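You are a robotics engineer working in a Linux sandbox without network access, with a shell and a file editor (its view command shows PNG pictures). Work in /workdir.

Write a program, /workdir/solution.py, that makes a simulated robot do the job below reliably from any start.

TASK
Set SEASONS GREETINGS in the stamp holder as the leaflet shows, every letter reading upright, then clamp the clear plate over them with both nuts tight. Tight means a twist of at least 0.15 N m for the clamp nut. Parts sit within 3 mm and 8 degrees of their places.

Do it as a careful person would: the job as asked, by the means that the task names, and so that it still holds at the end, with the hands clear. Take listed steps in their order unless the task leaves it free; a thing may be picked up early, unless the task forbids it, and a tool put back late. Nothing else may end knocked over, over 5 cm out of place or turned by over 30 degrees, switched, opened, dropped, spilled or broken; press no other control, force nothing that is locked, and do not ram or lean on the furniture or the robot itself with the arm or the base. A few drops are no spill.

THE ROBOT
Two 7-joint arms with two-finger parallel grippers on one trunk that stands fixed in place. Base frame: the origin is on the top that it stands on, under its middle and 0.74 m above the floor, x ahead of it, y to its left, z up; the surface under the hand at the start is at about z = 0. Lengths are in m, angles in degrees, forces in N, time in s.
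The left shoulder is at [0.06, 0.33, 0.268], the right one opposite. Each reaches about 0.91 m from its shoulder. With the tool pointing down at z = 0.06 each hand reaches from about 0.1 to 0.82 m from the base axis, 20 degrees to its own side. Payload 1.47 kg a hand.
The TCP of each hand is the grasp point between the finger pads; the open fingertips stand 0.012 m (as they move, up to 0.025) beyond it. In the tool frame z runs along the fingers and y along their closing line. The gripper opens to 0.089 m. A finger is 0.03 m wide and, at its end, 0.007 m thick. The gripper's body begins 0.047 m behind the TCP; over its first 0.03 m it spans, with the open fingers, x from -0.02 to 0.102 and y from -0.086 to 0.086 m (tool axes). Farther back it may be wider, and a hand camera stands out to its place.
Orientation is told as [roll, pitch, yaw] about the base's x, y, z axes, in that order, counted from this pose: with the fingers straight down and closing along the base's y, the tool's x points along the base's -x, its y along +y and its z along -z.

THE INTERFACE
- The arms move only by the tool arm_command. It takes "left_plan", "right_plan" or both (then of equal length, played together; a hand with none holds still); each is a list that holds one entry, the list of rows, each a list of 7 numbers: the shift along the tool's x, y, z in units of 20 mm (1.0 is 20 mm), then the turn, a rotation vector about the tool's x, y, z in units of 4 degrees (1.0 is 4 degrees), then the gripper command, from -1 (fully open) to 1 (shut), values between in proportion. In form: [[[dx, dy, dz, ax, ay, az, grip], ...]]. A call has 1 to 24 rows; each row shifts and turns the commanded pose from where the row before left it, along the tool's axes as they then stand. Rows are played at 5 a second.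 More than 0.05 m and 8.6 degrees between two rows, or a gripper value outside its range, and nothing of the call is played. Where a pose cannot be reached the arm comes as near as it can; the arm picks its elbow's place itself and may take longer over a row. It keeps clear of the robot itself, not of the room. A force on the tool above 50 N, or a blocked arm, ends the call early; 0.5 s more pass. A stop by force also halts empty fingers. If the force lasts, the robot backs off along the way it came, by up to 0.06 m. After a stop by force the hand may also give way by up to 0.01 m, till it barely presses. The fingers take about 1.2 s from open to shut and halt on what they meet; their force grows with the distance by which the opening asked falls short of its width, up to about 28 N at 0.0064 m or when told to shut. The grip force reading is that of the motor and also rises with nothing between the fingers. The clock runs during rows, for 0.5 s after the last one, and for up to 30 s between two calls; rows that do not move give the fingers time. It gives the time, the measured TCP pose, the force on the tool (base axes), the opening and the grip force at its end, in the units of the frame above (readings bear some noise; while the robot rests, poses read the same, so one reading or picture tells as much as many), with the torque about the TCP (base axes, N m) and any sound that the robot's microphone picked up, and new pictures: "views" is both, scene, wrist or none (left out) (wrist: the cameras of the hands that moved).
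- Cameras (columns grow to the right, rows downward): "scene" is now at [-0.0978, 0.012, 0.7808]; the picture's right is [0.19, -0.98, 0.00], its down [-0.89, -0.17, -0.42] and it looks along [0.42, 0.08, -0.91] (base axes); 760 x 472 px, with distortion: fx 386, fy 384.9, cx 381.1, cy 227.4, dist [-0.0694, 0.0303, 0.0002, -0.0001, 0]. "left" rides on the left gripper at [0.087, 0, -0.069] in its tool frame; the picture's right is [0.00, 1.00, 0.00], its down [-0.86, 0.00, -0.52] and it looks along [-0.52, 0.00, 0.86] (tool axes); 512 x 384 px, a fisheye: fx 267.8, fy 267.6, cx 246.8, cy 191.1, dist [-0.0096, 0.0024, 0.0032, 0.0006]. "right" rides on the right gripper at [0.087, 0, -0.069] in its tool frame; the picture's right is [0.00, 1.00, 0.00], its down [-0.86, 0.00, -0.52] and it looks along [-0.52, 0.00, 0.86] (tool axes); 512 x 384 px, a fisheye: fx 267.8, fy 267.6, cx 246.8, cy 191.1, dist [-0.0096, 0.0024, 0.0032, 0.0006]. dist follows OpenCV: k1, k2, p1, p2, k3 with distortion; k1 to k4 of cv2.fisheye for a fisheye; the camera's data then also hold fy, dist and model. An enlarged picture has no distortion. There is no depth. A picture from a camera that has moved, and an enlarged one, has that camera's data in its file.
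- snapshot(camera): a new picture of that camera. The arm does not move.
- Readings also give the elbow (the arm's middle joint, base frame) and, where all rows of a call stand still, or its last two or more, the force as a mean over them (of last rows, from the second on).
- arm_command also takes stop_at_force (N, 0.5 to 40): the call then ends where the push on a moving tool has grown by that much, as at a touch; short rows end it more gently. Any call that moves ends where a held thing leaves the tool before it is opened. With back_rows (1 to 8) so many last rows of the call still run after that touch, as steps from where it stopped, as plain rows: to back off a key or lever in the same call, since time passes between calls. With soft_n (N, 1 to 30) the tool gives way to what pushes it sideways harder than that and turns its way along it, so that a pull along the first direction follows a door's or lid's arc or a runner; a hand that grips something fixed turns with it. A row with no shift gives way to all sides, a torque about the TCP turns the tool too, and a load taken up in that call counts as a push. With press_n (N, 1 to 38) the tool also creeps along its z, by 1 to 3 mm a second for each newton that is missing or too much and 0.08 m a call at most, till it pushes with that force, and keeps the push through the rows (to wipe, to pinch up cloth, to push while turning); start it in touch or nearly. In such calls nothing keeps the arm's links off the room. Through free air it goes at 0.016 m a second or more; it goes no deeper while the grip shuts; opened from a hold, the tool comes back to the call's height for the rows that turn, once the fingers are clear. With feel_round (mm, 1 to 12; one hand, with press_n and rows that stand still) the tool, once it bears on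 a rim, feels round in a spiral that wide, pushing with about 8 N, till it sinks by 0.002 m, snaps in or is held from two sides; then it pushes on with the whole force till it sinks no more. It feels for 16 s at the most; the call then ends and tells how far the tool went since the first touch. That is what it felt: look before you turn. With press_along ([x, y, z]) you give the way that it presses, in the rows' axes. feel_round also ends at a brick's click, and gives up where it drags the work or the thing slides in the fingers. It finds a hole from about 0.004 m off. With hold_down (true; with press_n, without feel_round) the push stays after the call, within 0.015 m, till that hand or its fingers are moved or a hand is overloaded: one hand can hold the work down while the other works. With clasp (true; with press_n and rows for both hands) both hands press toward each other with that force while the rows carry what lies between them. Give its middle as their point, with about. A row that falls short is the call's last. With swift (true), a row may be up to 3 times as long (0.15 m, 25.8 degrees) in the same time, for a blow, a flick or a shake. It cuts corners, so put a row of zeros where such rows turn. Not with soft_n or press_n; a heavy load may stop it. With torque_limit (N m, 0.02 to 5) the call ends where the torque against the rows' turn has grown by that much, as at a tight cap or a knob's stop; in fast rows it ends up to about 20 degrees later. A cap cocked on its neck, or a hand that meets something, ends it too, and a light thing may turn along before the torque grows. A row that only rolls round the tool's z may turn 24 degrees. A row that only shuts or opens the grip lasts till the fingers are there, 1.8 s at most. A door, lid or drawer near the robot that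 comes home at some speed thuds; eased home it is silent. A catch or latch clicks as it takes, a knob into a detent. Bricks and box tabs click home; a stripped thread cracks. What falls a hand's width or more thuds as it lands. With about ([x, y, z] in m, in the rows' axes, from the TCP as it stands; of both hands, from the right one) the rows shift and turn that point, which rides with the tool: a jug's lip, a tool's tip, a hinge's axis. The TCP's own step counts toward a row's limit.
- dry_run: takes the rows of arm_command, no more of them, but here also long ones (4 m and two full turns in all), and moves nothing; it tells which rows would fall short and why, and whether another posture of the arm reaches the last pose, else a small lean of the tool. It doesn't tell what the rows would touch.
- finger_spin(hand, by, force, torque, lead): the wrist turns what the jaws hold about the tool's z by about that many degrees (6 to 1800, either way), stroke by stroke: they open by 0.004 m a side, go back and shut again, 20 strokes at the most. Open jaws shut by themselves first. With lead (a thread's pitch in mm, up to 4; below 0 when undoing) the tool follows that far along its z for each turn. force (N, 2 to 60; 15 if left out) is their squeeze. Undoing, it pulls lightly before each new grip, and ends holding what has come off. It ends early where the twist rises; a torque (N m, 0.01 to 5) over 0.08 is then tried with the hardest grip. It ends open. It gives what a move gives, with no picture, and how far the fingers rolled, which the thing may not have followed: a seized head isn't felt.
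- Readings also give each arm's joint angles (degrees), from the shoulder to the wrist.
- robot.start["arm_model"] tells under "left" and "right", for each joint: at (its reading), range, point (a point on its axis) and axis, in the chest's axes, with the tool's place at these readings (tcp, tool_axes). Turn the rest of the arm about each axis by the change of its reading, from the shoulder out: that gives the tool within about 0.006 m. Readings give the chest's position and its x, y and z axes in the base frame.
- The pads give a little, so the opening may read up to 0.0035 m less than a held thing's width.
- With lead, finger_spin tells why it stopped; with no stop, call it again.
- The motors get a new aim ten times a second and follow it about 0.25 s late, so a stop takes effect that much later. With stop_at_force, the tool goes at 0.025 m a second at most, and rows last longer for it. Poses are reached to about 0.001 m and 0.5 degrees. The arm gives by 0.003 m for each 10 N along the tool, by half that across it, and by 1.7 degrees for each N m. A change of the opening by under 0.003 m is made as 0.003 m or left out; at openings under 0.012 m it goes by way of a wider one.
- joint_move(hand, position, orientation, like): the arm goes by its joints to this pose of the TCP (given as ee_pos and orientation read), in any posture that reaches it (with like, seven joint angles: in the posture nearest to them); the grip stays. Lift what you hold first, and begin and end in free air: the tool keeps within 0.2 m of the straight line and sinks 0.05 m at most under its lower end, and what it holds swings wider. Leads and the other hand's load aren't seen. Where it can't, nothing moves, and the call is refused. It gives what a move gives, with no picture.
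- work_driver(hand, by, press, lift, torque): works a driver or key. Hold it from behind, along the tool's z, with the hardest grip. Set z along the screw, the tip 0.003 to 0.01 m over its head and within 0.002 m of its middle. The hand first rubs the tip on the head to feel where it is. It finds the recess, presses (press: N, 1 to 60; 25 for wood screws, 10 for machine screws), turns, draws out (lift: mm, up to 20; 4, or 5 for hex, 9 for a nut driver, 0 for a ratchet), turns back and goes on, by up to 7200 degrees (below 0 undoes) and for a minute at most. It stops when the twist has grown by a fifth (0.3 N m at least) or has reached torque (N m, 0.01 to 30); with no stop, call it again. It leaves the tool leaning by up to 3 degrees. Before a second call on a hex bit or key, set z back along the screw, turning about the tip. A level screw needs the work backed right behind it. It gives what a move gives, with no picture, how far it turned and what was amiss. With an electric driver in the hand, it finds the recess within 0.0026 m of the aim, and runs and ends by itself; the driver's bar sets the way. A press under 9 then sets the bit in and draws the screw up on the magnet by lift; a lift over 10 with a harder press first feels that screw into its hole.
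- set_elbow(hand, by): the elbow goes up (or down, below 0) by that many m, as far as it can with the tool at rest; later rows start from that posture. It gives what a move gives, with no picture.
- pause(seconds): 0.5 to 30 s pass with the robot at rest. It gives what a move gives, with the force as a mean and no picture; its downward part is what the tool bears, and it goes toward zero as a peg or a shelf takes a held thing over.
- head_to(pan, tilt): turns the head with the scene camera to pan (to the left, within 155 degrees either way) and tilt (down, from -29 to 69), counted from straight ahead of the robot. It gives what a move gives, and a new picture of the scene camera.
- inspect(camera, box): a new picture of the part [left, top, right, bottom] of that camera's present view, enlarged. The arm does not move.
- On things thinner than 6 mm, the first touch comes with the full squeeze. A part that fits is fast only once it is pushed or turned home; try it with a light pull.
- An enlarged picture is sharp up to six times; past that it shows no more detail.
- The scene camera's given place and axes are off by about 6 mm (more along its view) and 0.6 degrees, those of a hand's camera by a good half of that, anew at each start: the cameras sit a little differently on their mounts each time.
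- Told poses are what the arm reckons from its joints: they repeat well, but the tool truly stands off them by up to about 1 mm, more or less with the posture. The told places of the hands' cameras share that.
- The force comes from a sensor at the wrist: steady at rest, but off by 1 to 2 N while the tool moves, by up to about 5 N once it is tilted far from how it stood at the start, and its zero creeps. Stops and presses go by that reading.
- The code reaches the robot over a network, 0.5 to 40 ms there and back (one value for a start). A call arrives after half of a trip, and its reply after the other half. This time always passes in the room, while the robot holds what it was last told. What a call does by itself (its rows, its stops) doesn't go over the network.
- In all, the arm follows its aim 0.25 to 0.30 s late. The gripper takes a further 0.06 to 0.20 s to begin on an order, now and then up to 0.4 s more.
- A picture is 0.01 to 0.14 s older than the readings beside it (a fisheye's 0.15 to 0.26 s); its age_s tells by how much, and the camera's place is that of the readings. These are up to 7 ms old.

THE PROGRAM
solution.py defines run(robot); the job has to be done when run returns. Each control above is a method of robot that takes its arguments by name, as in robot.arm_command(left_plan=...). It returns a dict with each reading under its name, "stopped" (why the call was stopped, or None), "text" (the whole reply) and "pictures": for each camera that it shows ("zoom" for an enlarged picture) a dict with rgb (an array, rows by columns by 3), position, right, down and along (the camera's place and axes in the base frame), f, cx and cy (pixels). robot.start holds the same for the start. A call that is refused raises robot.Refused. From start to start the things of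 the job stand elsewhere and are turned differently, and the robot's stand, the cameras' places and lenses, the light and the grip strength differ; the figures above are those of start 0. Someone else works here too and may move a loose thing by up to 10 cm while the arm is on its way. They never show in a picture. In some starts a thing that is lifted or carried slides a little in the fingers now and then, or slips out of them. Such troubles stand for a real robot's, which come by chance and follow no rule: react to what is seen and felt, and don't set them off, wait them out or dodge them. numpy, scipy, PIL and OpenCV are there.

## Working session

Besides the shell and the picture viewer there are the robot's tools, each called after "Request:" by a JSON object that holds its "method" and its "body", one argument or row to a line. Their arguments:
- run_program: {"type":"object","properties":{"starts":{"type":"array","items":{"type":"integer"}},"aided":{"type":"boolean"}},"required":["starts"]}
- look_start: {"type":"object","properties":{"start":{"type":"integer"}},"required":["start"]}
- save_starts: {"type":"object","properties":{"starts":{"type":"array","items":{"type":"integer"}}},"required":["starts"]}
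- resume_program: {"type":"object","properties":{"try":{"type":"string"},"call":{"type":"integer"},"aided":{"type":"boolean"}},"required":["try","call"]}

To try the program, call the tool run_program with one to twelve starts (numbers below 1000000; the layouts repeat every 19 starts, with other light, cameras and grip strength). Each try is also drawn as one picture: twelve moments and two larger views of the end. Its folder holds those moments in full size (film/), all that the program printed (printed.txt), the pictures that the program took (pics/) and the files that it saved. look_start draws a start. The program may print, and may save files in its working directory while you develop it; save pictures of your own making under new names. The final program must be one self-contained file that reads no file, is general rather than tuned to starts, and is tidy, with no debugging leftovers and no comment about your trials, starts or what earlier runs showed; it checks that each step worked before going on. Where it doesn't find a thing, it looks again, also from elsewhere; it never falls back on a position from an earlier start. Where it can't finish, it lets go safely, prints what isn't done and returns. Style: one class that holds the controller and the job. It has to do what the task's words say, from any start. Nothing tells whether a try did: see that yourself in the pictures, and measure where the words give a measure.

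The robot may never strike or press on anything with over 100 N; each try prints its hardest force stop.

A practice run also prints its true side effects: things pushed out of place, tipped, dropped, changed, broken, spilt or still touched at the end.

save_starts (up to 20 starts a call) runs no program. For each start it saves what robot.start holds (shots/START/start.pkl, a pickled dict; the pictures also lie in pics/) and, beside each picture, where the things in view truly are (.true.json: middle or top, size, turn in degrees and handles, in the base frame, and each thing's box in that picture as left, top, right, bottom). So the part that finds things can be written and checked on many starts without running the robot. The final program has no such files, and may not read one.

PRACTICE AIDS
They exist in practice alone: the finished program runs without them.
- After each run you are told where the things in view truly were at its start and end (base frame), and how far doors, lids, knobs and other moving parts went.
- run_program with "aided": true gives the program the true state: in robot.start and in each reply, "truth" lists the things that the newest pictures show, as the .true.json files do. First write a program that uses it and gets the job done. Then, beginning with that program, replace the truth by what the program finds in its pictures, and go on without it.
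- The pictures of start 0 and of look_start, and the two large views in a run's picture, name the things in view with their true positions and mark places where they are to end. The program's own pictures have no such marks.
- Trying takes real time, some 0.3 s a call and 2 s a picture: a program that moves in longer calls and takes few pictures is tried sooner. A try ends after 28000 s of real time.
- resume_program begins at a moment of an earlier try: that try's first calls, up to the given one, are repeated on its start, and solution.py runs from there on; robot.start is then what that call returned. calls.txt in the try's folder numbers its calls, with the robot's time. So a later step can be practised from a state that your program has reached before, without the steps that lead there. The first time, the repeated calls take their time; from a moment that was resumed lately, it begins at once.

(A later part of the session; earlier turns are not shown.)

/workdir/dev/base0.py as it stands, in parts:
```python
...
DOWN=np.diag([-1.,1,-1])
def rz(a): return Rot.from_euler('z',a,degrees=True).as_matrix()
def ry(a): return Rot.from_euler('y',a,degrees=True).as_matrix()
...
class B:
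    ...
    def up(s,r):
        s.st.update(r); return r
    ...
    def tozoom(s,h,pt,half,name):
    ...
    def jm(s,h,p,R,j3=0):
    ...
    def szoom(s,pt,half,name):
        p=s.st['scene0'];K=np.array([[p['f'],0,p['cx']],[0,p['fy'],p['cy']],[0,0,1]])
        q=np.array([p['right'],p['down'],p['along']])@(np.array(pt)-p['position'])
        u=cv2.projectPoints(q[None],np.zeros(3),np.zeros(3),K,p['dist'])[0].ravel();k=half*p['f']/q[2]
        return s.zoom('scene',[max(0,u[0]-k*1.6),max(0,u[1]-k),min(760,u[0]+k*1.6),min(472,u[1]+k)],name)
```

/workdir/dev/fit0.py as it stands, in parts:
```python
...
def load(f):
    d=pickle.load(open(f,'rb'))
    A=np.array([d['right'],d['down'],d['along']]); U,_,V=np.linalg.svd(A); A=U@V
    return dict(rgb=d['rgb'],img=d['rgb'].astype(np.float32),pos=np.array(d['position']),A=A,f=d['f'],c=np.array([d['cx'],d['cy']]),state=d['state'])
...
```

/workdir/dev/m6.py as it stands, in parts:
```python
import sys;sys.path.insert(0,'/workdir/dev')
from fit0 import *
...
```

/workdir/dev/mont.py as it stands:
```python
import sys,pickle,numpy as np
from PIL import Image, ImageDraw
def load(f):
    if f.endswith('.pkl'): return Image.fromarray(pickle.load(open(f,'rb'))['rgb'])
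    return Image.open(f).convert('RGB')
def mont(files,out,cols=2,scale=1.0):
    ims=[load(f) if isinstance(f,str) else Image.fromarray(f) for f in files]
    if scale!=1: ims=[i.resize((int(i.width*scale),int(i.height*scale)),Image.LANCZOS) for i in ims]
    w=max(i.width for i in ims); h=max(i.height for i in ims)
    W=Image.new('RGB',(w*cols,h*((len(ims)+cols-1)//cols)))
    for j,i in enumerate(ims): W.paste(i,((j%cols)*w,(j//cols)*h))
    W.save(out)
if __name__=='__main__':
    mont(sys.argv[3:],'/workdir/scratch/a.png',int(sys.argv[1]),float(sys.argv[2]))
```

View /workdir/scratch/a.png

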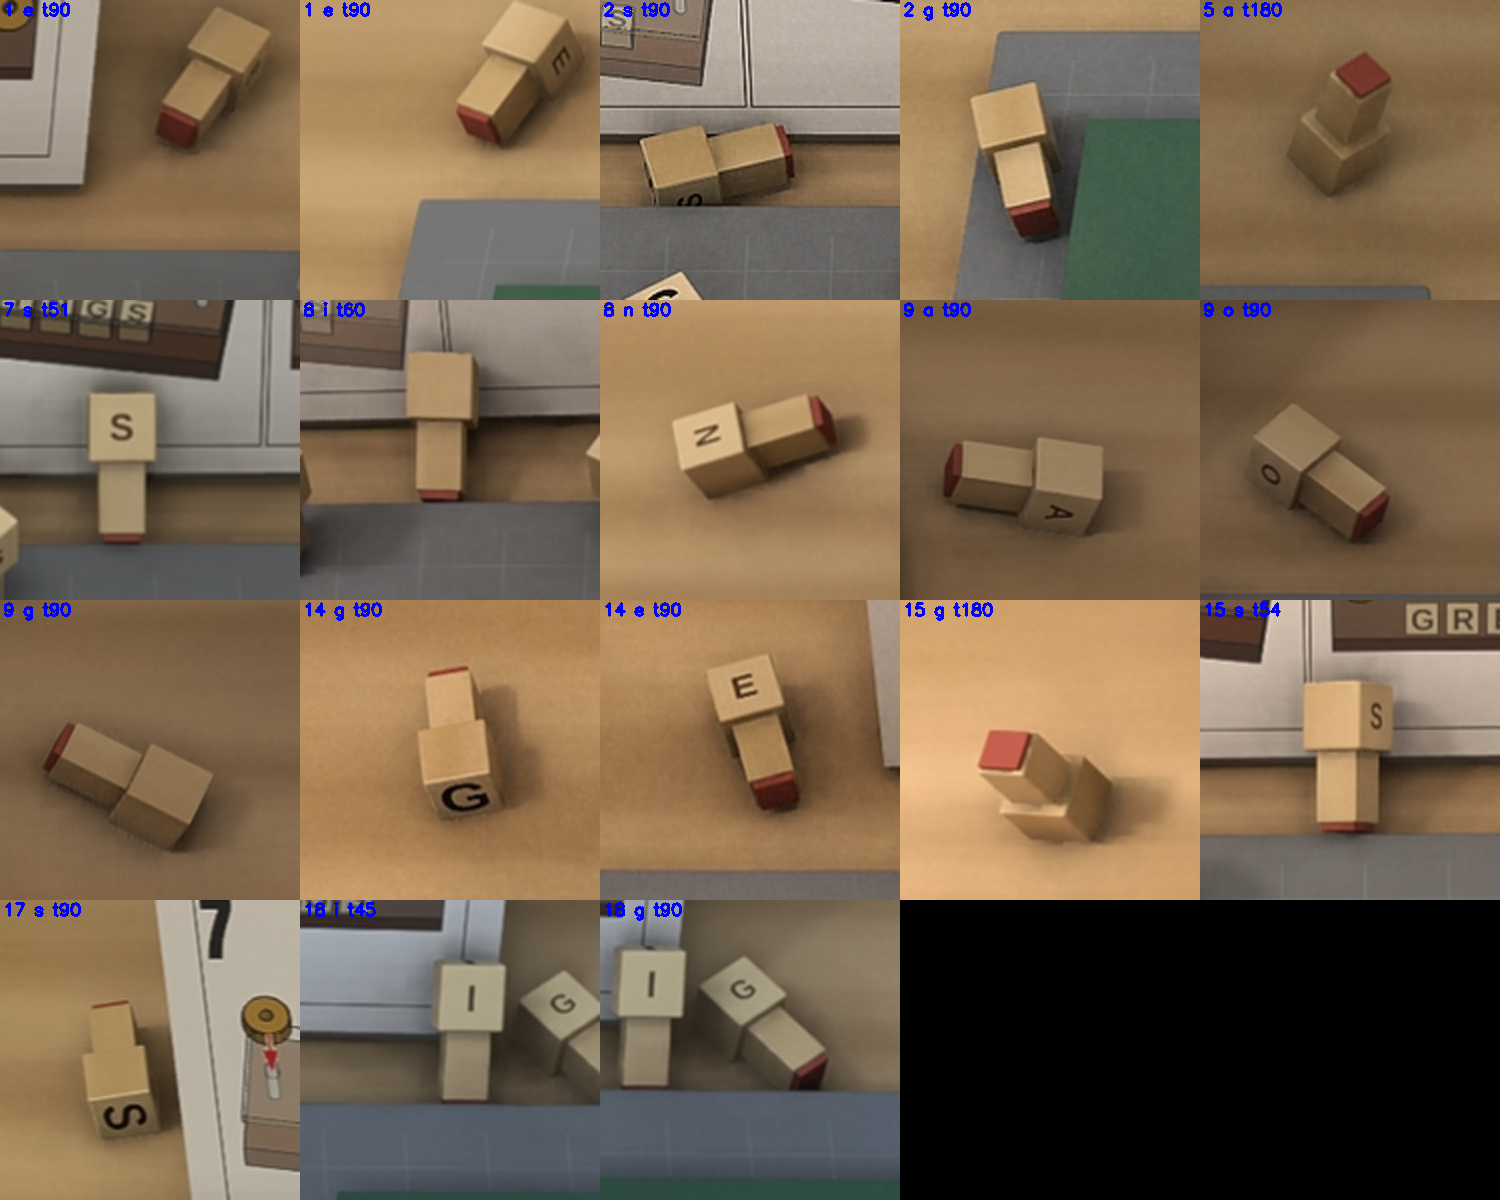

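View /workdir/scratch/a.png

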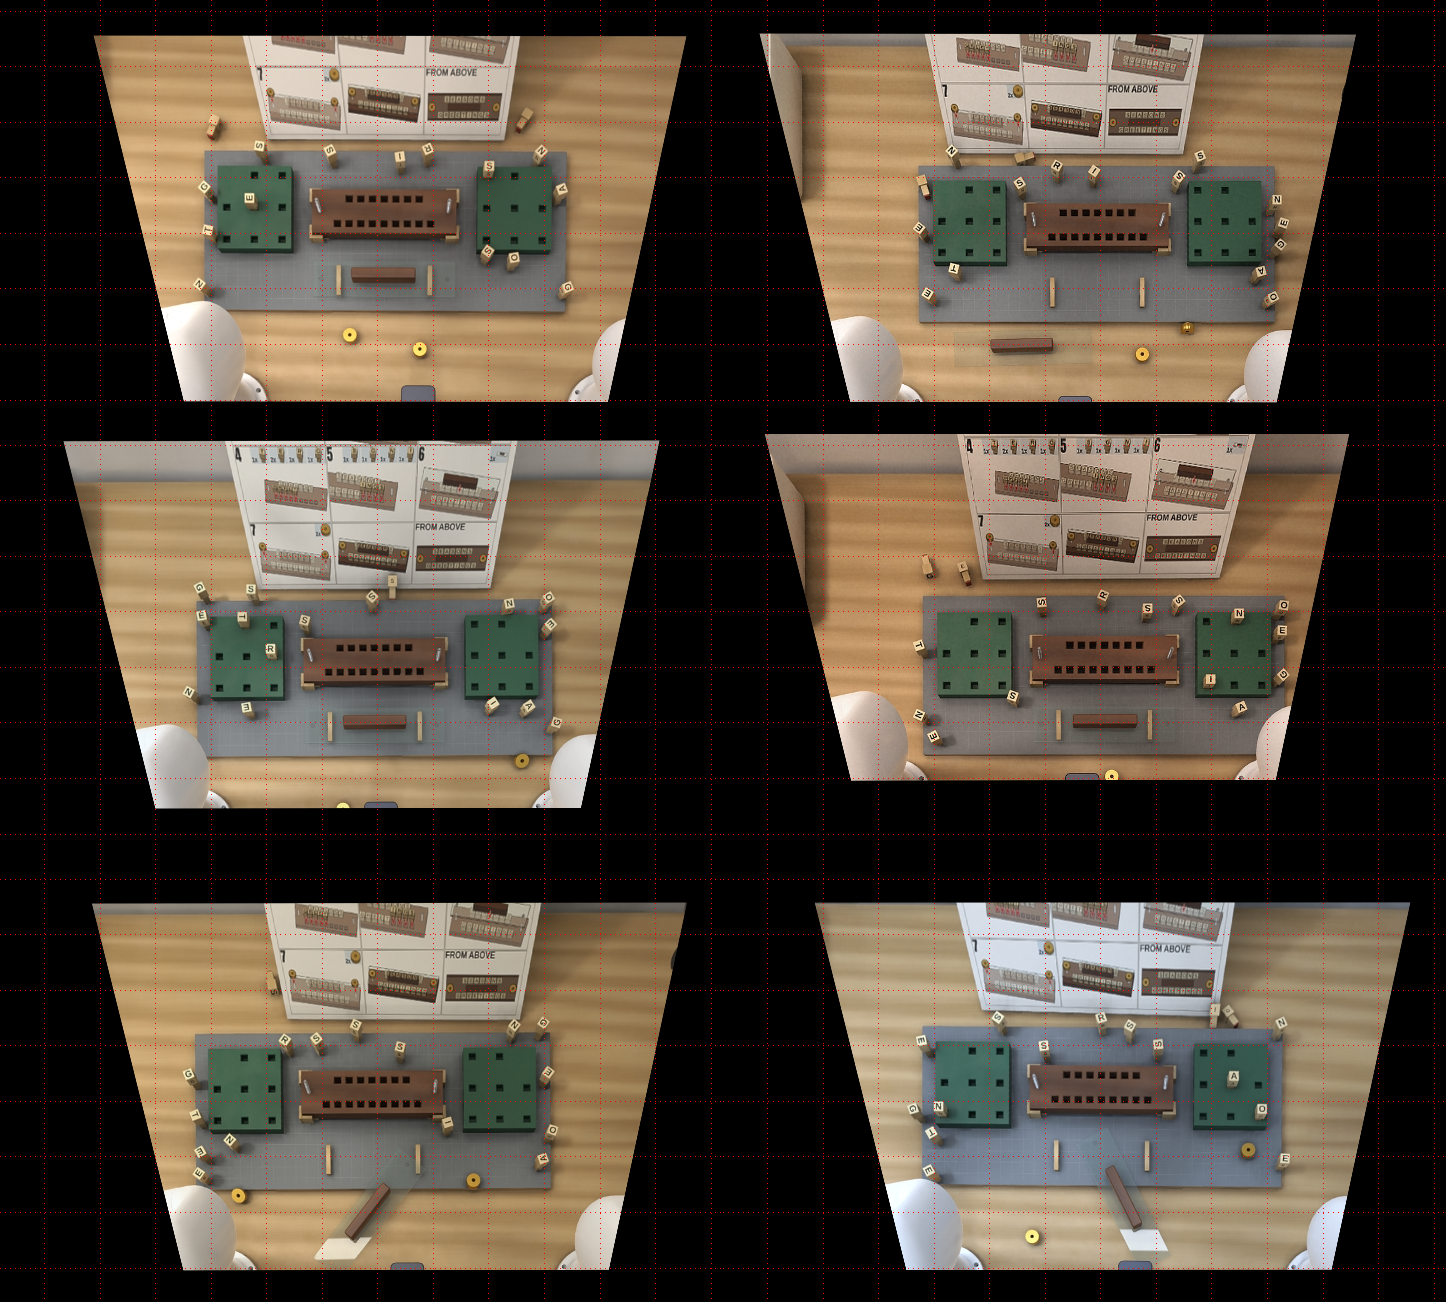

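```bash
cd /workdir; cat > dev/m8.py <<'E'
import sys;sys.path.insert(0,'/workdir/dev')
from fit0 import *
from mont import mont
from PIL import Image
ims=[]
for s in (2,7,8,15,17):
    for j in range(3):
        v=load(f'/workdir/runs/006_start{s}/t0{j}.pkl');a=v['img']
        m=((a[...,2]<0.33*a[...,0])&(a[...,1]>.55*a[...,0])&(a[...,0]>60)).astype(np.uint8)
        n,l,st,c=cv2.connectedComponentsWithStats(cv2.morphologyEx(m,cv2.MORPH_CLOSE,np.ones((5,5))))
        for k in range(1,n):
            if 300<st[k,4]<4000 and 40<c[k,0]<720 and c[k,1]>40:
                im=cv2.resize(cv2.getRectSubPix(v['rgb'],(100,100),tuple(c[k])),None,fx=2,fy=2,interpolation=2);cv2.putText(im,str(s),(3,15),0,.55,(0,0,255),2);ims.append(im)
for s,u in((3,(490,292)),(3,(286,250)),(4,(541,276)),(10,(276,244)),(11,(349,250)),(13,(459,289)),(16,(462,276))):
    a=np.array(Image.open(f'/workdir/shots/{s}/pics/000_scene.png').convert('RGB'))
    im=cv2.resize(cv2.getRectSubPix(a,(25,25),u),None,fx=8,fy=8,interpolation=2);cv2.putText(im,str(s),(3,15),0,.55,(0,0,255),2);ims.append(im)
mont(ims,'/workdir/scratch/a.png',7)
E
python3 dev/m8.py
```

```text
(no output)
```

View /workdir/scratch/a.png

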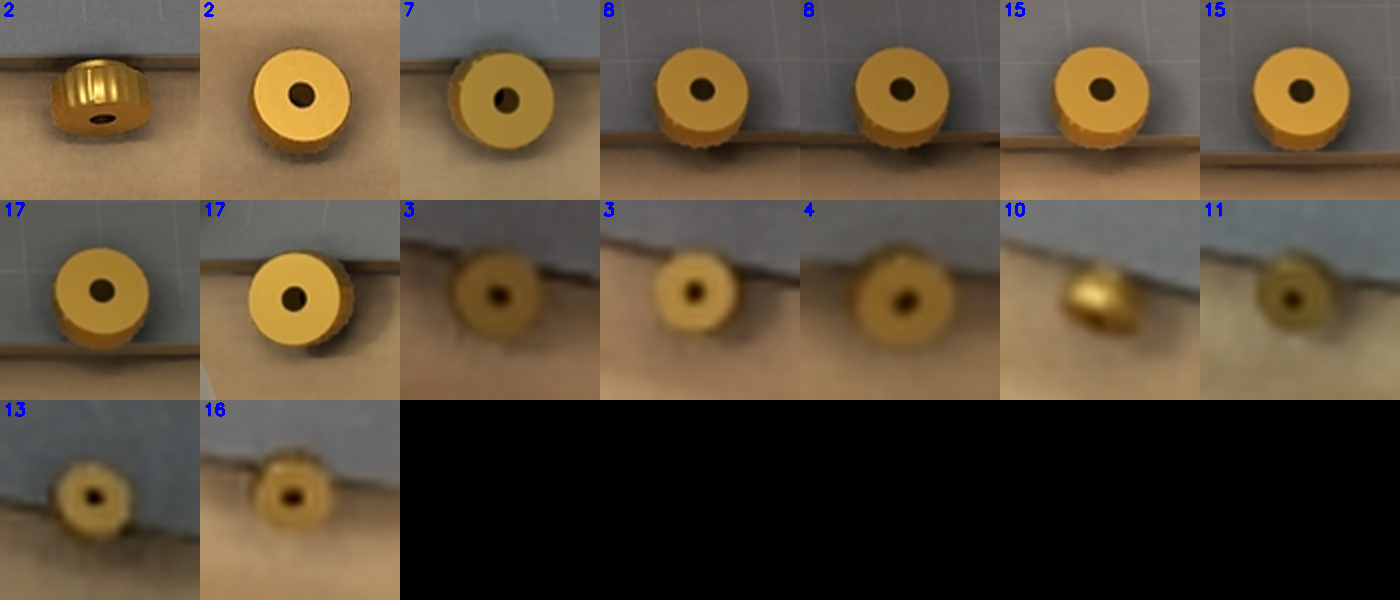

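```bash
cd /workdir; sed -i 's/        print(/        (lambda *a:None)(/; s/; print(.snap real.*$//; s/; print(.zoom real.*$//' dev/base0.py; cat >> dev/base0.py <<'E'
    def jlook(s,h,pt,R,d,half,name,off=-12):
        a=np.radians(31.2+off)
        t=np.array([0.087,0,-0.069])+d*np.array([-np.sin(a),0,np.cos(a)])
        p=np.array(pt)-R@t
        if s.jm(h,p,R) is None: print('refused',name); return
        return s.tozoom(h,pt,half,name)
E
cat dev/base0.py > solution.py; cat >> solution.py <<'E'
def run(robot):
    b=B(robot); b.st['scene0']=robot.start['pictures']['scene']
    b.jm('left',[0.33,0.39,0.34],rz(180)@DOWN)
    H=[0.34,0.01,0.033]
    for i,(y,t,d) in enumerate([(90,10,.27),(140,10,.27),(180,15,.27),(-90,10,.27),(-20,-15,.27)]):
        b.jlook('right',H,rz(y)@ry(t)@DOWN,d,0.55,'rh%d'%i)
    for n,p in (('I',(.259,-.03)),('S',(.28,-.101)),('G',(.254,-.151)),('R',(.423,-.043)),('A',(.233,-.286)),('O',(.306,-.309)),('E',(.374,-.301)),('N',(.442,-.265))):
        b.jlook('right',[*p,.045],rz(-60)@ry(15)@DOWN,0.21,0.15,'g'+n)
    b.jlook('right',[0.44,-0.2,0.03],rz(80)@ry(-10)@DOWN,0.33,0.6,'leafa')
    b.jlook('right',[0.56,-0.2,0.1],rz(50)@ry(-25)@DOWN,0.36,0.6,'leafb')
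    b.jlook('right',[0.34,-0.1,0.04],rz(-20)@ry(-25)@DOWN,0.25,0.2,'stud0')
    b.jlook('right',[0.34,-0.1,0.04],rz(-90)@ry(-25)@DOWN,0.25,0.2,'stud1')
    for i,(y,t) in enumerate([(-90,-25),(180,-20),(130,10)]):
        b.jlook('right',[0.14,-0.02,0.005],rz(y)@ry(t)@DOWN,0.24,0.16,'nut%d'%i)
    for i,(y,t) in enumerate([(180,-10),(120,-20),(90,15)]):
        b.jlook('right',[0.165,0.185,0.01],rz(y)@ry(t)@DOWN,0.28,0.5,'plate%d'%i)
    b.jlook('right',[0.3,0.22,0.02],rz(140)@ry(0)@DOWN,0.27,0.5,'rack0')
    b.jlook('right',[0.405,0.235,0.049],rz(100)@ry(15)@DOWN,0.21,0.15,'gT')
    b.jm('right',[0.33,-0.34,0.34],rz(180)@DOWN)
    b.szoom([0.55,0.0,0.1],0.25,'leafs')
    b.szoom([0.52,0.68,0.05],0.2,'tub')
E
```

```text
(no output)
```

Request:
{"method": "run_program", "body": {
  "starts": [0]
}}

```text
start 0: the program ran to its end; ended at 55 s after 52 calls; force stops 0; side effects: none; picture: runs/007_start0/film.png
truly, at the start (base frame, m): peg letter s middle [0.399, 0.128, 0.028], turned -3.0 degrees; peg letter e middle [0.293, 0.307, 0.028], turned 160.0 degrees; peg letter a middle [0.233, -0.286, 0.028], turned 174.0 degrees; peg letter s middle [0.405, 0.187, 0.032], turned -90.0 degrees; peg letter o middle [0.306, -0.309, 0.028], turned 4.0 degrees; peg letter n middle [0.442, -0.265, 0.028], turned 29.0 degrees; peg letter s middle [0.445, -0.21, 0.028], turned -90.0 degrees; peg letter g middle [0.231, 0.303, 0.028], turned -90.0 degrees; peg letter r middle [0.423, -0.043, 0.028], turned 175.0 degrees; peg letter e middle [0.374, -0.301, 0.028], turned -45.0 degrees; peg letter e middle [0.371, 0.329, 0.028], turned -65.0 degrees; peg letter t middle [0.405, 0.235, 0.032], turned -180.0 degrees; peg letter i middle [0.259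, -0.03, 0.028], turned -91.0 degrees; peg letter n middle [0.441, 0.272, 0.028], turned 37.0 degrees; peg letter g middle [0.254, -0.151, 0.028], turned -65.0 degrees; peg letter s middle [0.28, -0.101, 0.028], turned -173.0 degrees
truly, at the end (base frame, m): peg letter s middle [0.399, 0.128, 0.028], turned -3.0 degrees; peg letter e middle [0.293, 0.307, 0.028], turned 160.0 degrees; peg letter a middle [0.233, -0.286, 0.028], turned 174.0 degrees; peg letter s middle [0.405, 0.187, 0.032], turned -90.0 degrees; peg letter o middle [0.306, -0.309, 0.028], turned 4.0 degrees; peg letter n middle [0.442, -0.265, 0.028], turned 29.0 degrees; peg letter s middle [0.445, -0.21, 0.028], turned -90.0 degrees; peg letter g middle [0.231, 0.303, 0.028], turned -90.0 degrees; peg letter r middle [0.423, -0.043, 0.028], turned 175.0 degrees; peg letter e middle [0.374, -0.301, 0.028], turned -45.0 degrees; peg letter e middle [0.371, 0.329, 0.028], turned -65.0 degrees; peg letter t middle [0.405, 0.235, 0.032], turned -180.0 degrees; peg letter i middle [0.259, -0.03, 0.028], turned -91.0 degrees; peg letter n middle [0.441, 0.272, 0.028], turned 37.0 degrees; peg letter g middle [0.254, -0.151, 0.028], turned -65.0 degrees; peg letter s middle [0.28, -0.101, 0.028], turned -173.0 degrees
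refused plate2
refused gT
```

```bash
cd /workdir; mkdir -p src; cat > src/b_geometry.py <<'E'
# ---------------------------------------------------------------- geometry

def frame(position=(0, 0, 0), turn=(0, 0, 0)):
    """A 4 x 4 pose from a position and a rotation vector."""
    pose = np.eye(4)
    pose[:3, :3] = cv2.Rodrigues(np.radians(np.asarray(turn, float)))[0]
    pose[:3, 3] = position
    return pose


def inverse(pose):
    result = np.eye(4)
    result[:3, :3] = pose[:3, :3].T
    result[:3, 3] = -pose[:3, :3].T @ pose[:3, 3]
    return result


def moved(pose, points):
    return np.asarray(points, float) @ pose[:3, :3].T + pose[:3, 3]


def placed(pose, position):
    """The pose's axes at another position."""
    result = pose.copy()
    result[:3, 3] = position
    return result


def unit(vectors):
    return vectors / (np.linalg.norm(vectors, axis=-1, keepdims=True) + 1e-12)


def rotation_vector(pose):
    return np.degrees(Rotation.from_matrix(pose[:3, :3]).as_rotvec())


def distance(first, second):
    return float(np.linalg.norm(first[:3, 3] - second[:3, 3]))


def angle(first, second):
    """The angle between the axes of two poses."""
    cosine = (np.sum(first[:3, :3] * second[:3, :3]) - 1) / 2
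    return math.degrees(math.acos(max(-1.0, min(1.0, cosine))))


def tilt(pose):
    """The angle of a pose's z from straight up."""
    return math.degrees(math.acos(max(-1.0, min(1.0, pose[2, 2]))))


def heading(pose):
    return math.degrees(math.atan2(pose[1, 0] - pose[0, 1], pose[0, 0] + pose[1, 1]))


def between(first, second, share):
    """The pose that lies this share of the straight way from first to second."""
    turned = first @ frame(turn=share * rotation_vector(inverse(first) @ second))
    return placed(turned, (1 - share) * first[:3, 3] + share * second[:3, 3])


def box(low, high, pose=np.eye(4)):
    """A solid: the pose of its middle and its half sizes."""
    low, high = np.asarray(low, float), np.asarray(high, float)
    return pose @ frame((low + high) / 2), np.abs(high - low) / 2


def boxes_at(pose, boxes):
    return [(pose @ middle, half) for middle, half in boxes]


def box_distances(points, boxes):
    """Signed distances, boxes by points."""
    poses = np.array([middle for middle, _ in boxes])
    halves = np.array([half for _, half in boxes])
    outside = np.abs((points[None] - poses[:, None, :3, 3]) @ poses[:, :3, :3]) - halves[:, None]
    return np.linalg.norm(np.maximum(outside, 0), axis=2) + np.minimum(outside.max(axis=2), 0)


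def box_surface(solid, spacing):
    """Points all over the surface of a box."""
    middle, half = solid
    ticks = [np.linspace(-h, h, max(2, math.ceil(2 * h / spacing) + 1)) for h in half]
    grid = np.stack(np.meshgrid(*ticks), axis=-1).reshape(-1, 3)
    return moved(middle, grid[(np.abs(grid) >= half - 1e-9).any(axis=1)])


def hidden(points, eye, boxes):
    """Which of the points does one of the boxes hide from the eye?"""
    result = np.zeros(len(points), bool)
    for middle, half in boxes:
        start = (points - middle[:3, 3]) @ middle[:3, :3]
        ray = (eye - points) @ middle[:3, :3]
        ray[np.abs(ray) < 1e-9] = 1e-9
        near, far = (-half - start) / ray, (half - start) / ray
        enters, leaves = np.minimum(near, far).max(axis=1), np.maximum(near, far).min(axis=1)
        result |= (enters < leaves) & (leaves > 0) & (enters < 1)
    return result


# ------------------------------------------------------------------ shapes
# A shape is a table of edge samples.  Each row holds a point, the edge's direction, the normals
# of the two faces that meet there, the radius it is rounded by, and 1 if it shows only as outline.

def edge_rows(start, end, spacing, first=(0, 0, 1), second=(0, 0, 1), radius=0.0, smooth=0):
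    start, end = np.asarray(start, float), np.asarray(end, float)
    count = max(1, round(np.linalg.norm(end - start) / spacing))
    shares = (np.arange(count)[:, None] + 1.0) / (count + 1)
    rest = [*unit(end - start), *first, *second, radius, smooth]
    return np.hstack([start + shares * (end - start), np.tile(rest, (count, 1))])


def loop_edges(corners, height, spacing):
    """A closed line that is drawn on a level face."""
    corners = [(x, y, height) for x, y in corners]
    return np.vstack([edge_rows(a, b, spacing) for a, b in zip(corners, corners[1:] + corners[:1])])


def square_edges(x, y, half_x, half_y, height, spacing):
    corners = [(x + i * half_x, y + j * half_y) for i, j in ((-1, -1), (1, -1), (1, 1), (-1, 1))]
    return loop_edges(corners, height, spacing)


def box_edges(solid, spacing, radius=0.0):
    middle, half = solid
    axes, rows = np.eye(3), []
    for along, i, j in itertools.product(range(3), (-1, 1), (-1, 1)):
        first, second = i * axes[(along + 1) % 3], j * axes[(along + 2) % 3]
        centre = middle[:3, 3] + (first + second) * (half - radius)
        reach = axes[along] * (half - radius)
        rows.append(edge_rows(centre - reach, centre + reach, spacing, first, second, radius))
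    return np.vstack(rows)


def ring_edges(centre, radius, count, facing, rim=False):
    """A circle on a face that looks up (1) or down (-1); a rim also borders a cylinder's side."""
    rows = []
    for turn in np.arange(count) * 2 * np.pi / count:
        out = np.array([math.cos(turn), math.sin(turn), 0])
        rows.append([*(centre + radius * out), -out[1], out[0], 0, 0, 0, facing,
                     *(out if rim else (0, 0, facing)), 0, 0])
    return np.array(rows)


def side_edges(foot, radius, height, spacing, count=36):
    """The outline of an upright cylinder."""
    step, rows = np.pi / count, []
    for turn in np.arange(count) * 2 * step:
        first, out, second = (np.array([math.cos(t), math.sin(t), 0])
                              for t in (turn - step, turn, turn + step))
        start = np.asarray(foot) + radius * out
        rows.append(edge_rows(start, start + (0, 0, height), spacing, first, second, smooth=1))
    return np.vstack(rows)


def seen_edges(edges, solids, eye):
    """The points and directions of the edges that show from an eye in the shape's frame."""
    sight = unit(eye - edges[:, :3])
    first = np.sum(edges[:, 6:9] * sight, axis=1)
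    second = np.sum(edges[:, 9:12] * sight, axis=1)
    outline = (first > 0) != (second > 0)
    shown = outline | ((first > 0) & (edges[:, 13] == 0))
    corner = unit(edges[:, 6:9] + edges[:, 9:12])
    across = unit(np.cross(edges[:, 3:6], sight))
    across *= np.sign(np.sum(across * corner, axis=1))[:, None]
    points = edges[:, :3] + edges[:, 12:13] * np.where(outline[:, None], across, corner)
    shown[shown] = ~hidden(points[shown], eye, [(m, half - 0.35) for m, half in solids])
    return points[shown], edges[shown, 3:6]


# ---------------------------------------------------------------- pictures
# A view is a pinhole picture: "image", the camera's "pose", its focal length "f" and "centre".

def project(view, points):
    local = (np.asarray(points, float) - view["pose"][:3, 3]) @ view["pose"][:3, :3]
    return local[..., :2] / np.maximum(local[..., 2:], 1.0) * view["f"] + view["centre"]


def sight_line(view, pixel):
    return unit(view["pose"][:3, :3] @ np.append((pixel - view["centre"]) / view["f"], 1.0))


def along_sight(view, point, height):
    """The point at that height which the view shows at the same pixel."""
    eye = view["pose"][:3, 3]
    return eye + (point - eye) * (height - eye[2]) / (point[2] - eye[2])


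def pixel_size(view, point):
    return float((point - view["pose"][:3, 3]) @ view["pose"][:3, 2]) / view["f"]


def in_picture(view, pixels, margin=2):
    height, width = view["image"].shape[:2]
    return np.all((pixels > margin) & (pixels < (width - 1 - margin, height - 1 - margin)), axis=-1)


def colours_at(image, pixels):
    grid = pixels.astype(np.float32).reshape(len(pixels), -1, 2)
    values = cv2.remap(image, grid[..., 0], grid[..., 1], cv2.INTER_LINEAR,
                       borderMode=cv2.BORDER_REPLICATE)
    return values.reshape(pixels.shape[:-1] + image.shape[2:])


def plane_points(pose, half, step):
    """A grid on a pose's xy plane; as in a picture from above, rows run along -x, columns along -y."""
    x, y = (np.arange(round(h / step), -round(h / step) - 1, -1) * step for h in half)
    return moved(pose, np.stack(np.broadcast_arrays(x[:, None], y[None], 0.0), axis=-1))


def flattened(view, points):
    """The picture as it falls on a grid of points."""
    pixels = project(view, points)
    row, column = len(pixels) // 2, pixels.shape[1] // 2
    stride = np.linalg.norm(pixels[row, column] - pixels[row, column - 1])
    image = cv2.GaussianBlur(view["image"], (0, 0), 0.4 * stride) if stride > 1.5 else view["image"]
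    return colours_at(image, pixels)


def find_edges(view, points, directions, reach):
    """The picture's edge nearest to each point: its pixel, normal and contrast (0 for none)."""
    size = pixel_size(view, points.mean(axis=0))
    reach = max(reach / size, 1.5)
    step = max(0.5, reach / 12)
    pixels = project(view, points)
    tangents = unit(project(view, points + 0.1 * directions) - pixels)
    normals = tangents[:, ::-1] * (1, -1)
    count = math.ceil(reach / step) + 3
    offsets = np.arange(-count, count + 1) * step
    line = pixels[:, None] + normals[:, None] * offsets[:, None]
    spread = max(1.0, 0.3 / size)
    profile = sum(colours_at(view["image"], line + tangents[:, None] * spread * k)
                  for k in (-1, 0, 1)) / 3
    profile = np.log(profile + 20)
    slope = np.linalg.norm(profile[:, 4:] + profile[:, 3:-1] - profile[:, 1:-3] - profile[:, :-4],
                           axis=2) / 2
    inner, offsets = slope[:, 1:-1], offsets[3:-3]
    peaks = (inner >= slope[:, 2:]) & (inner >= slope[:, :-2])
    best = np.argmax(peaks * np.sqrt(np.minimum(inner, 0.4)) * np.exp(-(offsets / reach) ** 2), axis=1)
    rows = np.arange(len(points))
    before, at, after = slope[rows, best], slope[rows, best + 1], slope[rows, best + 2]
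    fraction = np.clip(0.5 * (before - after) / (before - 2 * at + after - 1e-9), -1, 1)
    found = pixels + normals * (offsets[best] + step * fraction)[:, None]
    return found, normals, at * peaks[rows, best] * in_picture(view, pixels)


def fit_shape(view, shape, pose, reaches, sigmas, anchor=None, axes=np.eye(4), blockers=()):
    """Lay a shape's edges on those of a view.

    The sigmas tell how far the shape may shift along and turn about the given axes, counted from
    the anchor.  Gives the pose and the share of the shape's edges that the picture bears out.
    """
    anchor = pose if anchor is None else anchor
    eye, camera, axes = view["pose"][:3, 3], view["pose"][:3, :3], axes[:3, :3]
    size = pixel_size(view, pose[:3, 3])
    noise = 0.08 + 0.4 * size
    stiffness = np.kron(np.eye(2), axes.T) / np.asarray(sigmas, float)[:, None]
    support = 0.0
    for reach in reaches:
        points, directions = seen_edges(*shape, moved(inverse(pose), eye))
        world = moved(pose, points)
        shown = ~hidden(world, eye, blockers) & in_picture(view, project(view, world))
        if shown.sum() < 12:
            return pose, 0.0
        points = points[shown]
        found, normals, contrast = find_edges(view, world[shown], directions[shown] @ pose[:3, :3].T, reach)
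        trust = np.clip((contrast - 0.015) / 0.06, 0, 1)
        for _ in range(3):
            world = moved(pose, points)
            local = (world - eye) @ camera
            error = np.sum((project(view, world) - found) * normals, axis=1) * size
            slant = -np.sum(normals * local[:, :2], axis=1) / local[:, 2]
            pull = np.column_stack([normals, slant]) @ camera.T * (view["f"] * size / local[:, 2:])
            jacobian = np.hstack([pull, np.radians(np.cross(world - pose[:3, 3], pull))])
            weight = trust / (1 + (error / max(noise, reach / 3)) ** 2) / (2 * noise) ** 2
            strain = stiffness @ np.r_[pose[:3, 3] - anchor[:3, 3], rotation_vector(pose @ inverse(anchor))]
            step = -np.linalg.solve(jacobian.T * weight @ jacobian + stiffness.T @ stiffness,
                                    jacobian.T @ (weight * error) + stiffness.T @ strain)
            pose = placed(frame(turn=step[3:]) @ pose, pose[:3, 3] + step[:3])
        support = float(np.mean(trust * np.exp(-(error / (2 * noise)) ** 2)))
    return pose, support

E
cat > dev/dv.py <<'E'
# dev helpers on top of the src parts
import itertools, math, pickle, sys, time, glob
import cv2, numpy as np
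from scipy.optimize import least_squares
from scipy.spatial.transform import Rotation
sys.path.insert(0,'/workdir/dev')
from mont import mont
np.set_printoptions(precision=2,suppress=True,linewidth=170)
exec(open('/workdir/src/b_geometry.py').read())
def loadv(f,E=np.eye(4)):
    d=pickle.load(open(f,'rb'))
    if 'pose' in d:
        d=dict(d);d['image']=d['image'].astype(np.float32);return d
    T=np.eye(4);T[:3,:3]=Rotation.from_matrix(np.array([d['right'],d['down'],d['along']]).T).as_matrix();T[:3,3]=np.array(d['position'])*1e3
    return dict(image=d['rgb'].astype(np.float32),told=T,pose=T@E,f=d['f'],centre=np.array([d['cx'],d['cy']]),state=d['state'])
def overlay(v,shape,pose,z=1,im=None,col=(0,255,0)):
    if im is None: im=cv2.resize(v['image'].astype(np.uint8),None,fx=z,fy=z,interpolation=cv2.INTER_CUBIC)
    P,D=seen_edges(*shape,moved(inverse(pose),v['pose'][:3,3]))
    for u in project(v,moved(pose,P)):
        cv2.circle(im,tuple(int(x) for x in (((u+.5)*z-.5)*16).clip(-1e6,1e6)),12,col,-1,cv2.LINE_AA,4)
    return im
def crop(im,v,p,z,w,h=None):
    return cv2.getRectSubPix(im,(w,h or w),tuple(float(x) for x in project(v,p)*z))
def dimfit(views,make,x0,pose,reaches,free=(1,1,1,1,1,1),ps=0.5):
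    """shape params + pose + per-view offsets"""
    n=len(x0);y=np.r_[x0,np.zeros(6+3*len(views))].astype(float);y0=y.copy()
    def P(y,k): return frame(y[n+6+3*k:n+9+3*k])@pose@frame(y[n:n+3],y[n+3:n+6])
    for r in reaches:
        obs=[];sh=make(y[:n])
        for k,v in enumerate(views):
            T=P(y,k);eye=moved(inverse(T),v['pose'][:3,3]);p,d=seen_edges(*sh,eye)
            idx=np.argmin(np.linalg.norm(p[:,None]-sh[0][None,:,:3],axis=2)+100*(1-abs(d@sh[0][:,3:6].T)),1)
            f,nm,c=find_edges(v,moved(T,p),d@T[:3,:3].T,r);ok=c>0.03
            obs.append((idx[ok],p[ok]-sh[0][idx[ok],:3],f[ok],nm[ok],pixel_size(v,T[:3,3])))
        N=len(sh[0])
        def res(y):
            e=make(y[:n])[0];assert len(e)==N
            return np.concatenate([((project(v,moved(P(y,k),e[i,:3]+o))-f)*nm).sum(1)*s/.15 for k,(v,(i,o,f,nm,s)) in enumerate(zip(views,obs))]+[(y[:n]-y0[:n])/3,y[n:n+6]*np.where(free,.01,100),y[n+6:]/ps])
        s=least_squares(res,y,loss='cauchy',f_scale=max(1,r/.45),max_nfev=10);y=s.x
    return y[:n],[P(y,k) for k in range(len(views))],np.median(abs(s.fun))*.15
def calibrate(views,shape,pose,reaches=(6,4,2,1,.7,.7),E0=np.zeros(6),fixz=0.3):
    y=np.r_[E0,np.zeros(4+3*len(views))]
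    def st(y,k): return dict(views[k],pose=frame(y[10+3*k:13+3*k])@views[k]['told']@frame(y[:3],y[3:6]))
    def H(y): return pose@frame(y[6:9],(0,0,y[9]))
    for r in reaches:
        obs=[]
        for k in range(len(views)):
            v=st(y,k);T=H(y);p,d=seen_edges(*shape,moved(inverse(T),v['pose'][:3,3]));f,nm,c=find_edges(v,moved(T,p),d@T[:3,:3].T,r);ok=c>.03;obs.append((p[ok],f[ok],nm[ok]))
        def res(y): return np.concatenate([((project(st(y,k),moved(H(y),p))-f)*nm).sum(1)/.7 for k,(p,f,nm) in enumerate(obs)]+[y[:3]/5,y[3:6]/.5,[y[8]/fixz],y[10:]/.15])
        s=least_squares(res,y,loss='soft_l1',max_nfev=10);y=s.x
    return y,H(y),np.median(abs(s.fun))*.7
SOCK=[(22,(3-i)*21) for i in range(7)]+[(-22,(4-i)*21) for i in range(9)]
HOLD=(np.vstack([square_edges(x,y,6.1,6.1,-1,4) for x,y in SOCK]+[square_edges(0,0,38.8,130,0,8)]),[])
E
cat > dev/m9.py <<'E'
import sys;sys.path.insert(0,'/workdir/dev')
from dv import *
d='/workdir/runs/007_start0/';d4='/workdir/runs/004_start0/'
E0=np.array([.15,3.4,-6.6,.17,.45,.2])
for vs in ([loadv(d+'rh%d.pkl'%i) for i in range(5)],[loadv(d+'rh%d.pkl'%i) for i in (0,3)],[loadv(d+'rh%d.pkl'%i) for i in (0,2,3)],[loadv(d4+'holder%d.pkl'%i) for i in range(11)]):
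    y,H,e=calibrate(vs,HOLD,frame((340,10,33)),E0=E0,reaches=(2,1,.7,.7));print(y[:6],H[:3,3],round(heading(H),2),round(e,2),'offs',np.abs(y[10:]).max())
    if len(vs)==5: np.save('/workdir/scratch/ER.npy',frame(y[:3],y[3:6]));print(y[10:].reshape(-1,3))
vs=[loadv(d4+'lholder%d.pkl'%i) for i in range(4)]
y,H,e=calibrate(vs,HOLD,frame((340,10,33)),reaches=(8,8,6,4,2,1,.7,.7));print(y[:6],H[:3,3],round(heading(H),2),round(e,2),'offs',np.abs(y[10:]).max());np.save('/workdir/scratch/EL.npy',frame(y[:3],y[3:6]))
E=np.load('/workdir/scratch/ER.npy')
vs=[loadv(d+'rh%d.pkl'%i,E) for i in range(5)]
def mk(x):
    return np.vstack([square_edges(a/22*x[0],b/21*x[1],x[2],x[2],x[3],4) for a,b in SOCK]+[square_edges(0,0,x[4],x[5],0,x[4]/4.9)[:0],loop_edges([(-x[4],-x[5]),(x[4],-x[5])],0,x[4]/5),loop_edges([(-x[4],x[5]),(x[4],x[5])],0,x[4]/5),loop_edges([(x[4],-x[5]),(x[4],x[5])],0,x[5]/15),loop_edges([(-x[4],-x[5]),(-x[4],x[5])],0,x[5]/15)]),[]
x,Ts,e=dimfit(vs,mk,[22,21,6.1,-1,38.8,130],frame((340,10,33)),(1.5,1,.7),free=(1,1,0,0,0,1));print('holder',x,e)
def peg(x):
    h=box((-x[0],-x[0],-x[1]),(x[0],x[0],x[1]));s=box((-x[2],-x[2],-x[3]),(x[2],x[2],-x[1]+1))
    return np.vstack([box_edges(h,2,x[4]),box_edges(s,2.05,x[5])]),[h,s]
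for nm,idx,p,a in(('pegI',range(5),(259,-30,37),-1),('pegS',[1,3,4],(280.5,-101,37),7),('pegR',[0,1,2],(423,-43,37),-5)):
    vs=[loadv(d4+nm+'%d.pkl'%i,E) for i in idx]
    for rr in (0.3,0.8):
        x,Ts,e=dimfit(vs,lambda x:peg([*x,rr,.3]),[8.25,8,5.7,26],frame(p,(0,0,a)),(2,1.5,1,.6,.4),free=(1,1,1,0,0,1),ps=.4);print(nm,rr,x,round(e,3),Ts[0][:3,3])
E
python3 dev/m9.py; cd runs/007_start0;  python3 ../../dev/mont.py 3 1 nut0.pkl nut1.pkl stud0.pkl plate0.pkl plate1.pkl rack0.pkl leafa.pkl leafb.pkl stud1.pkl
```

```text
[ 2.77  4.04 -8.69 -0.04 -0.27  0.98] [339.83  10.07  32.64] -0.88 0.26 offs 1.0927863894198373
[[-1.09  0.11 -0.1 ]
 [ 0.2  -0.01  0.2 ]
 [-0.01 -0.07 -0.07]
 [-0.02  0.33  0.  ]
 [ 0.07 -0.98  0.09]]
[ 2.11  2.98 -9.18 -0.24  0.18  0.05] [340.4    9.85  32.98] 0.1 0.26 offs 0.06790931783686684
[ 1.75  2.87 -9.13 -0.23  0.24  0.07] [340.3    9.77  32.94] 0.1 0.29 offs 0.1921156350104467
[ 0.74  2.88 -7.73  0.03  0.3   0.31] [339.91  10.18  32.6 ] -0.05 0.22 offs 1.1350209378645677
[ -4.04   2.68 -12.3   -0.06   1.03  -0.72] [339.6    9.66  32.21] 1.39 0.28 offs 0.33040623358000576
holder [ 22.06  20.95   6.12  -0.96  38.79 129.8 ] 0.14681357090012528Traceback (most recent call last):
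  File "/workdir/dev/m9.py", line 21, in <module>
    x,Ts,e=dimfit(vs,lambda x:peg([*x,rr,.3]),[8.25,8,5.7,26],frame(p,(0,0,a)),(2,1.5,1,.6,.4),free=(1,1,1,0,0,1),ps=.4);print(nm,rr,x,round(e,3),Ts[0][:3,3])
           ~~~~~~^^^^^^^^^^^^^^^^^^^^^^^^^^^^^^^^^^^^^^^^^^^^^^^^^^^^^^^^^^^^^^^^^^^^^^^^^^^^^^^^^^^^^^^^^^^^^^^^^^^^^^^
  File "/workdir/dev/dv.py", line 39, in dimfit
    s=least_squares(res,y,loss='cauchy',f_scale=max(1,r/.45),max_nfev=10);y=s.x
    return func(*args, **kwargs)
    result = trf(vector_fun.fun, vector_fun.jac, x0, f0, J0, lb, ub, ftol, xtol,
                 gtol, max_nfev, x_scale, loss_function, tr_solver,
                 tr_options.copy(), verbose, callback=callback_wrapped)
    return trf_no_bounds(
        fun, jac, x0, f0, J0, ftol, xtol, gtol, max_nfev, x_scale,
        loss_function, tr_solver, tr_options, verbose, callback=callback)
    f_new = fun(x_new)
    self._update_fun()
    ~~~~~~~~~~~~~~~~^^
    self.f = self.fun_wrapped(xp_copy(self.x))
             ~~~~~~~~~~~~~~~~^^^^^^^^^^^^^^^^^
    return np.atleast_1d(self.fun(x))
                         ~~~~~~~~^^^
    return self.f(x, *self.args, **self.kwargs)
           ~~~~~~^^^^^^^^^^^^^^^^^^^^^^^^^^^^^^
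  File "/workdir/dev/dv.py", line 37, in res
    e=make(y[:n])[0];assert len(e)==N
                            ^^^^^^^^^
AssertionError
```

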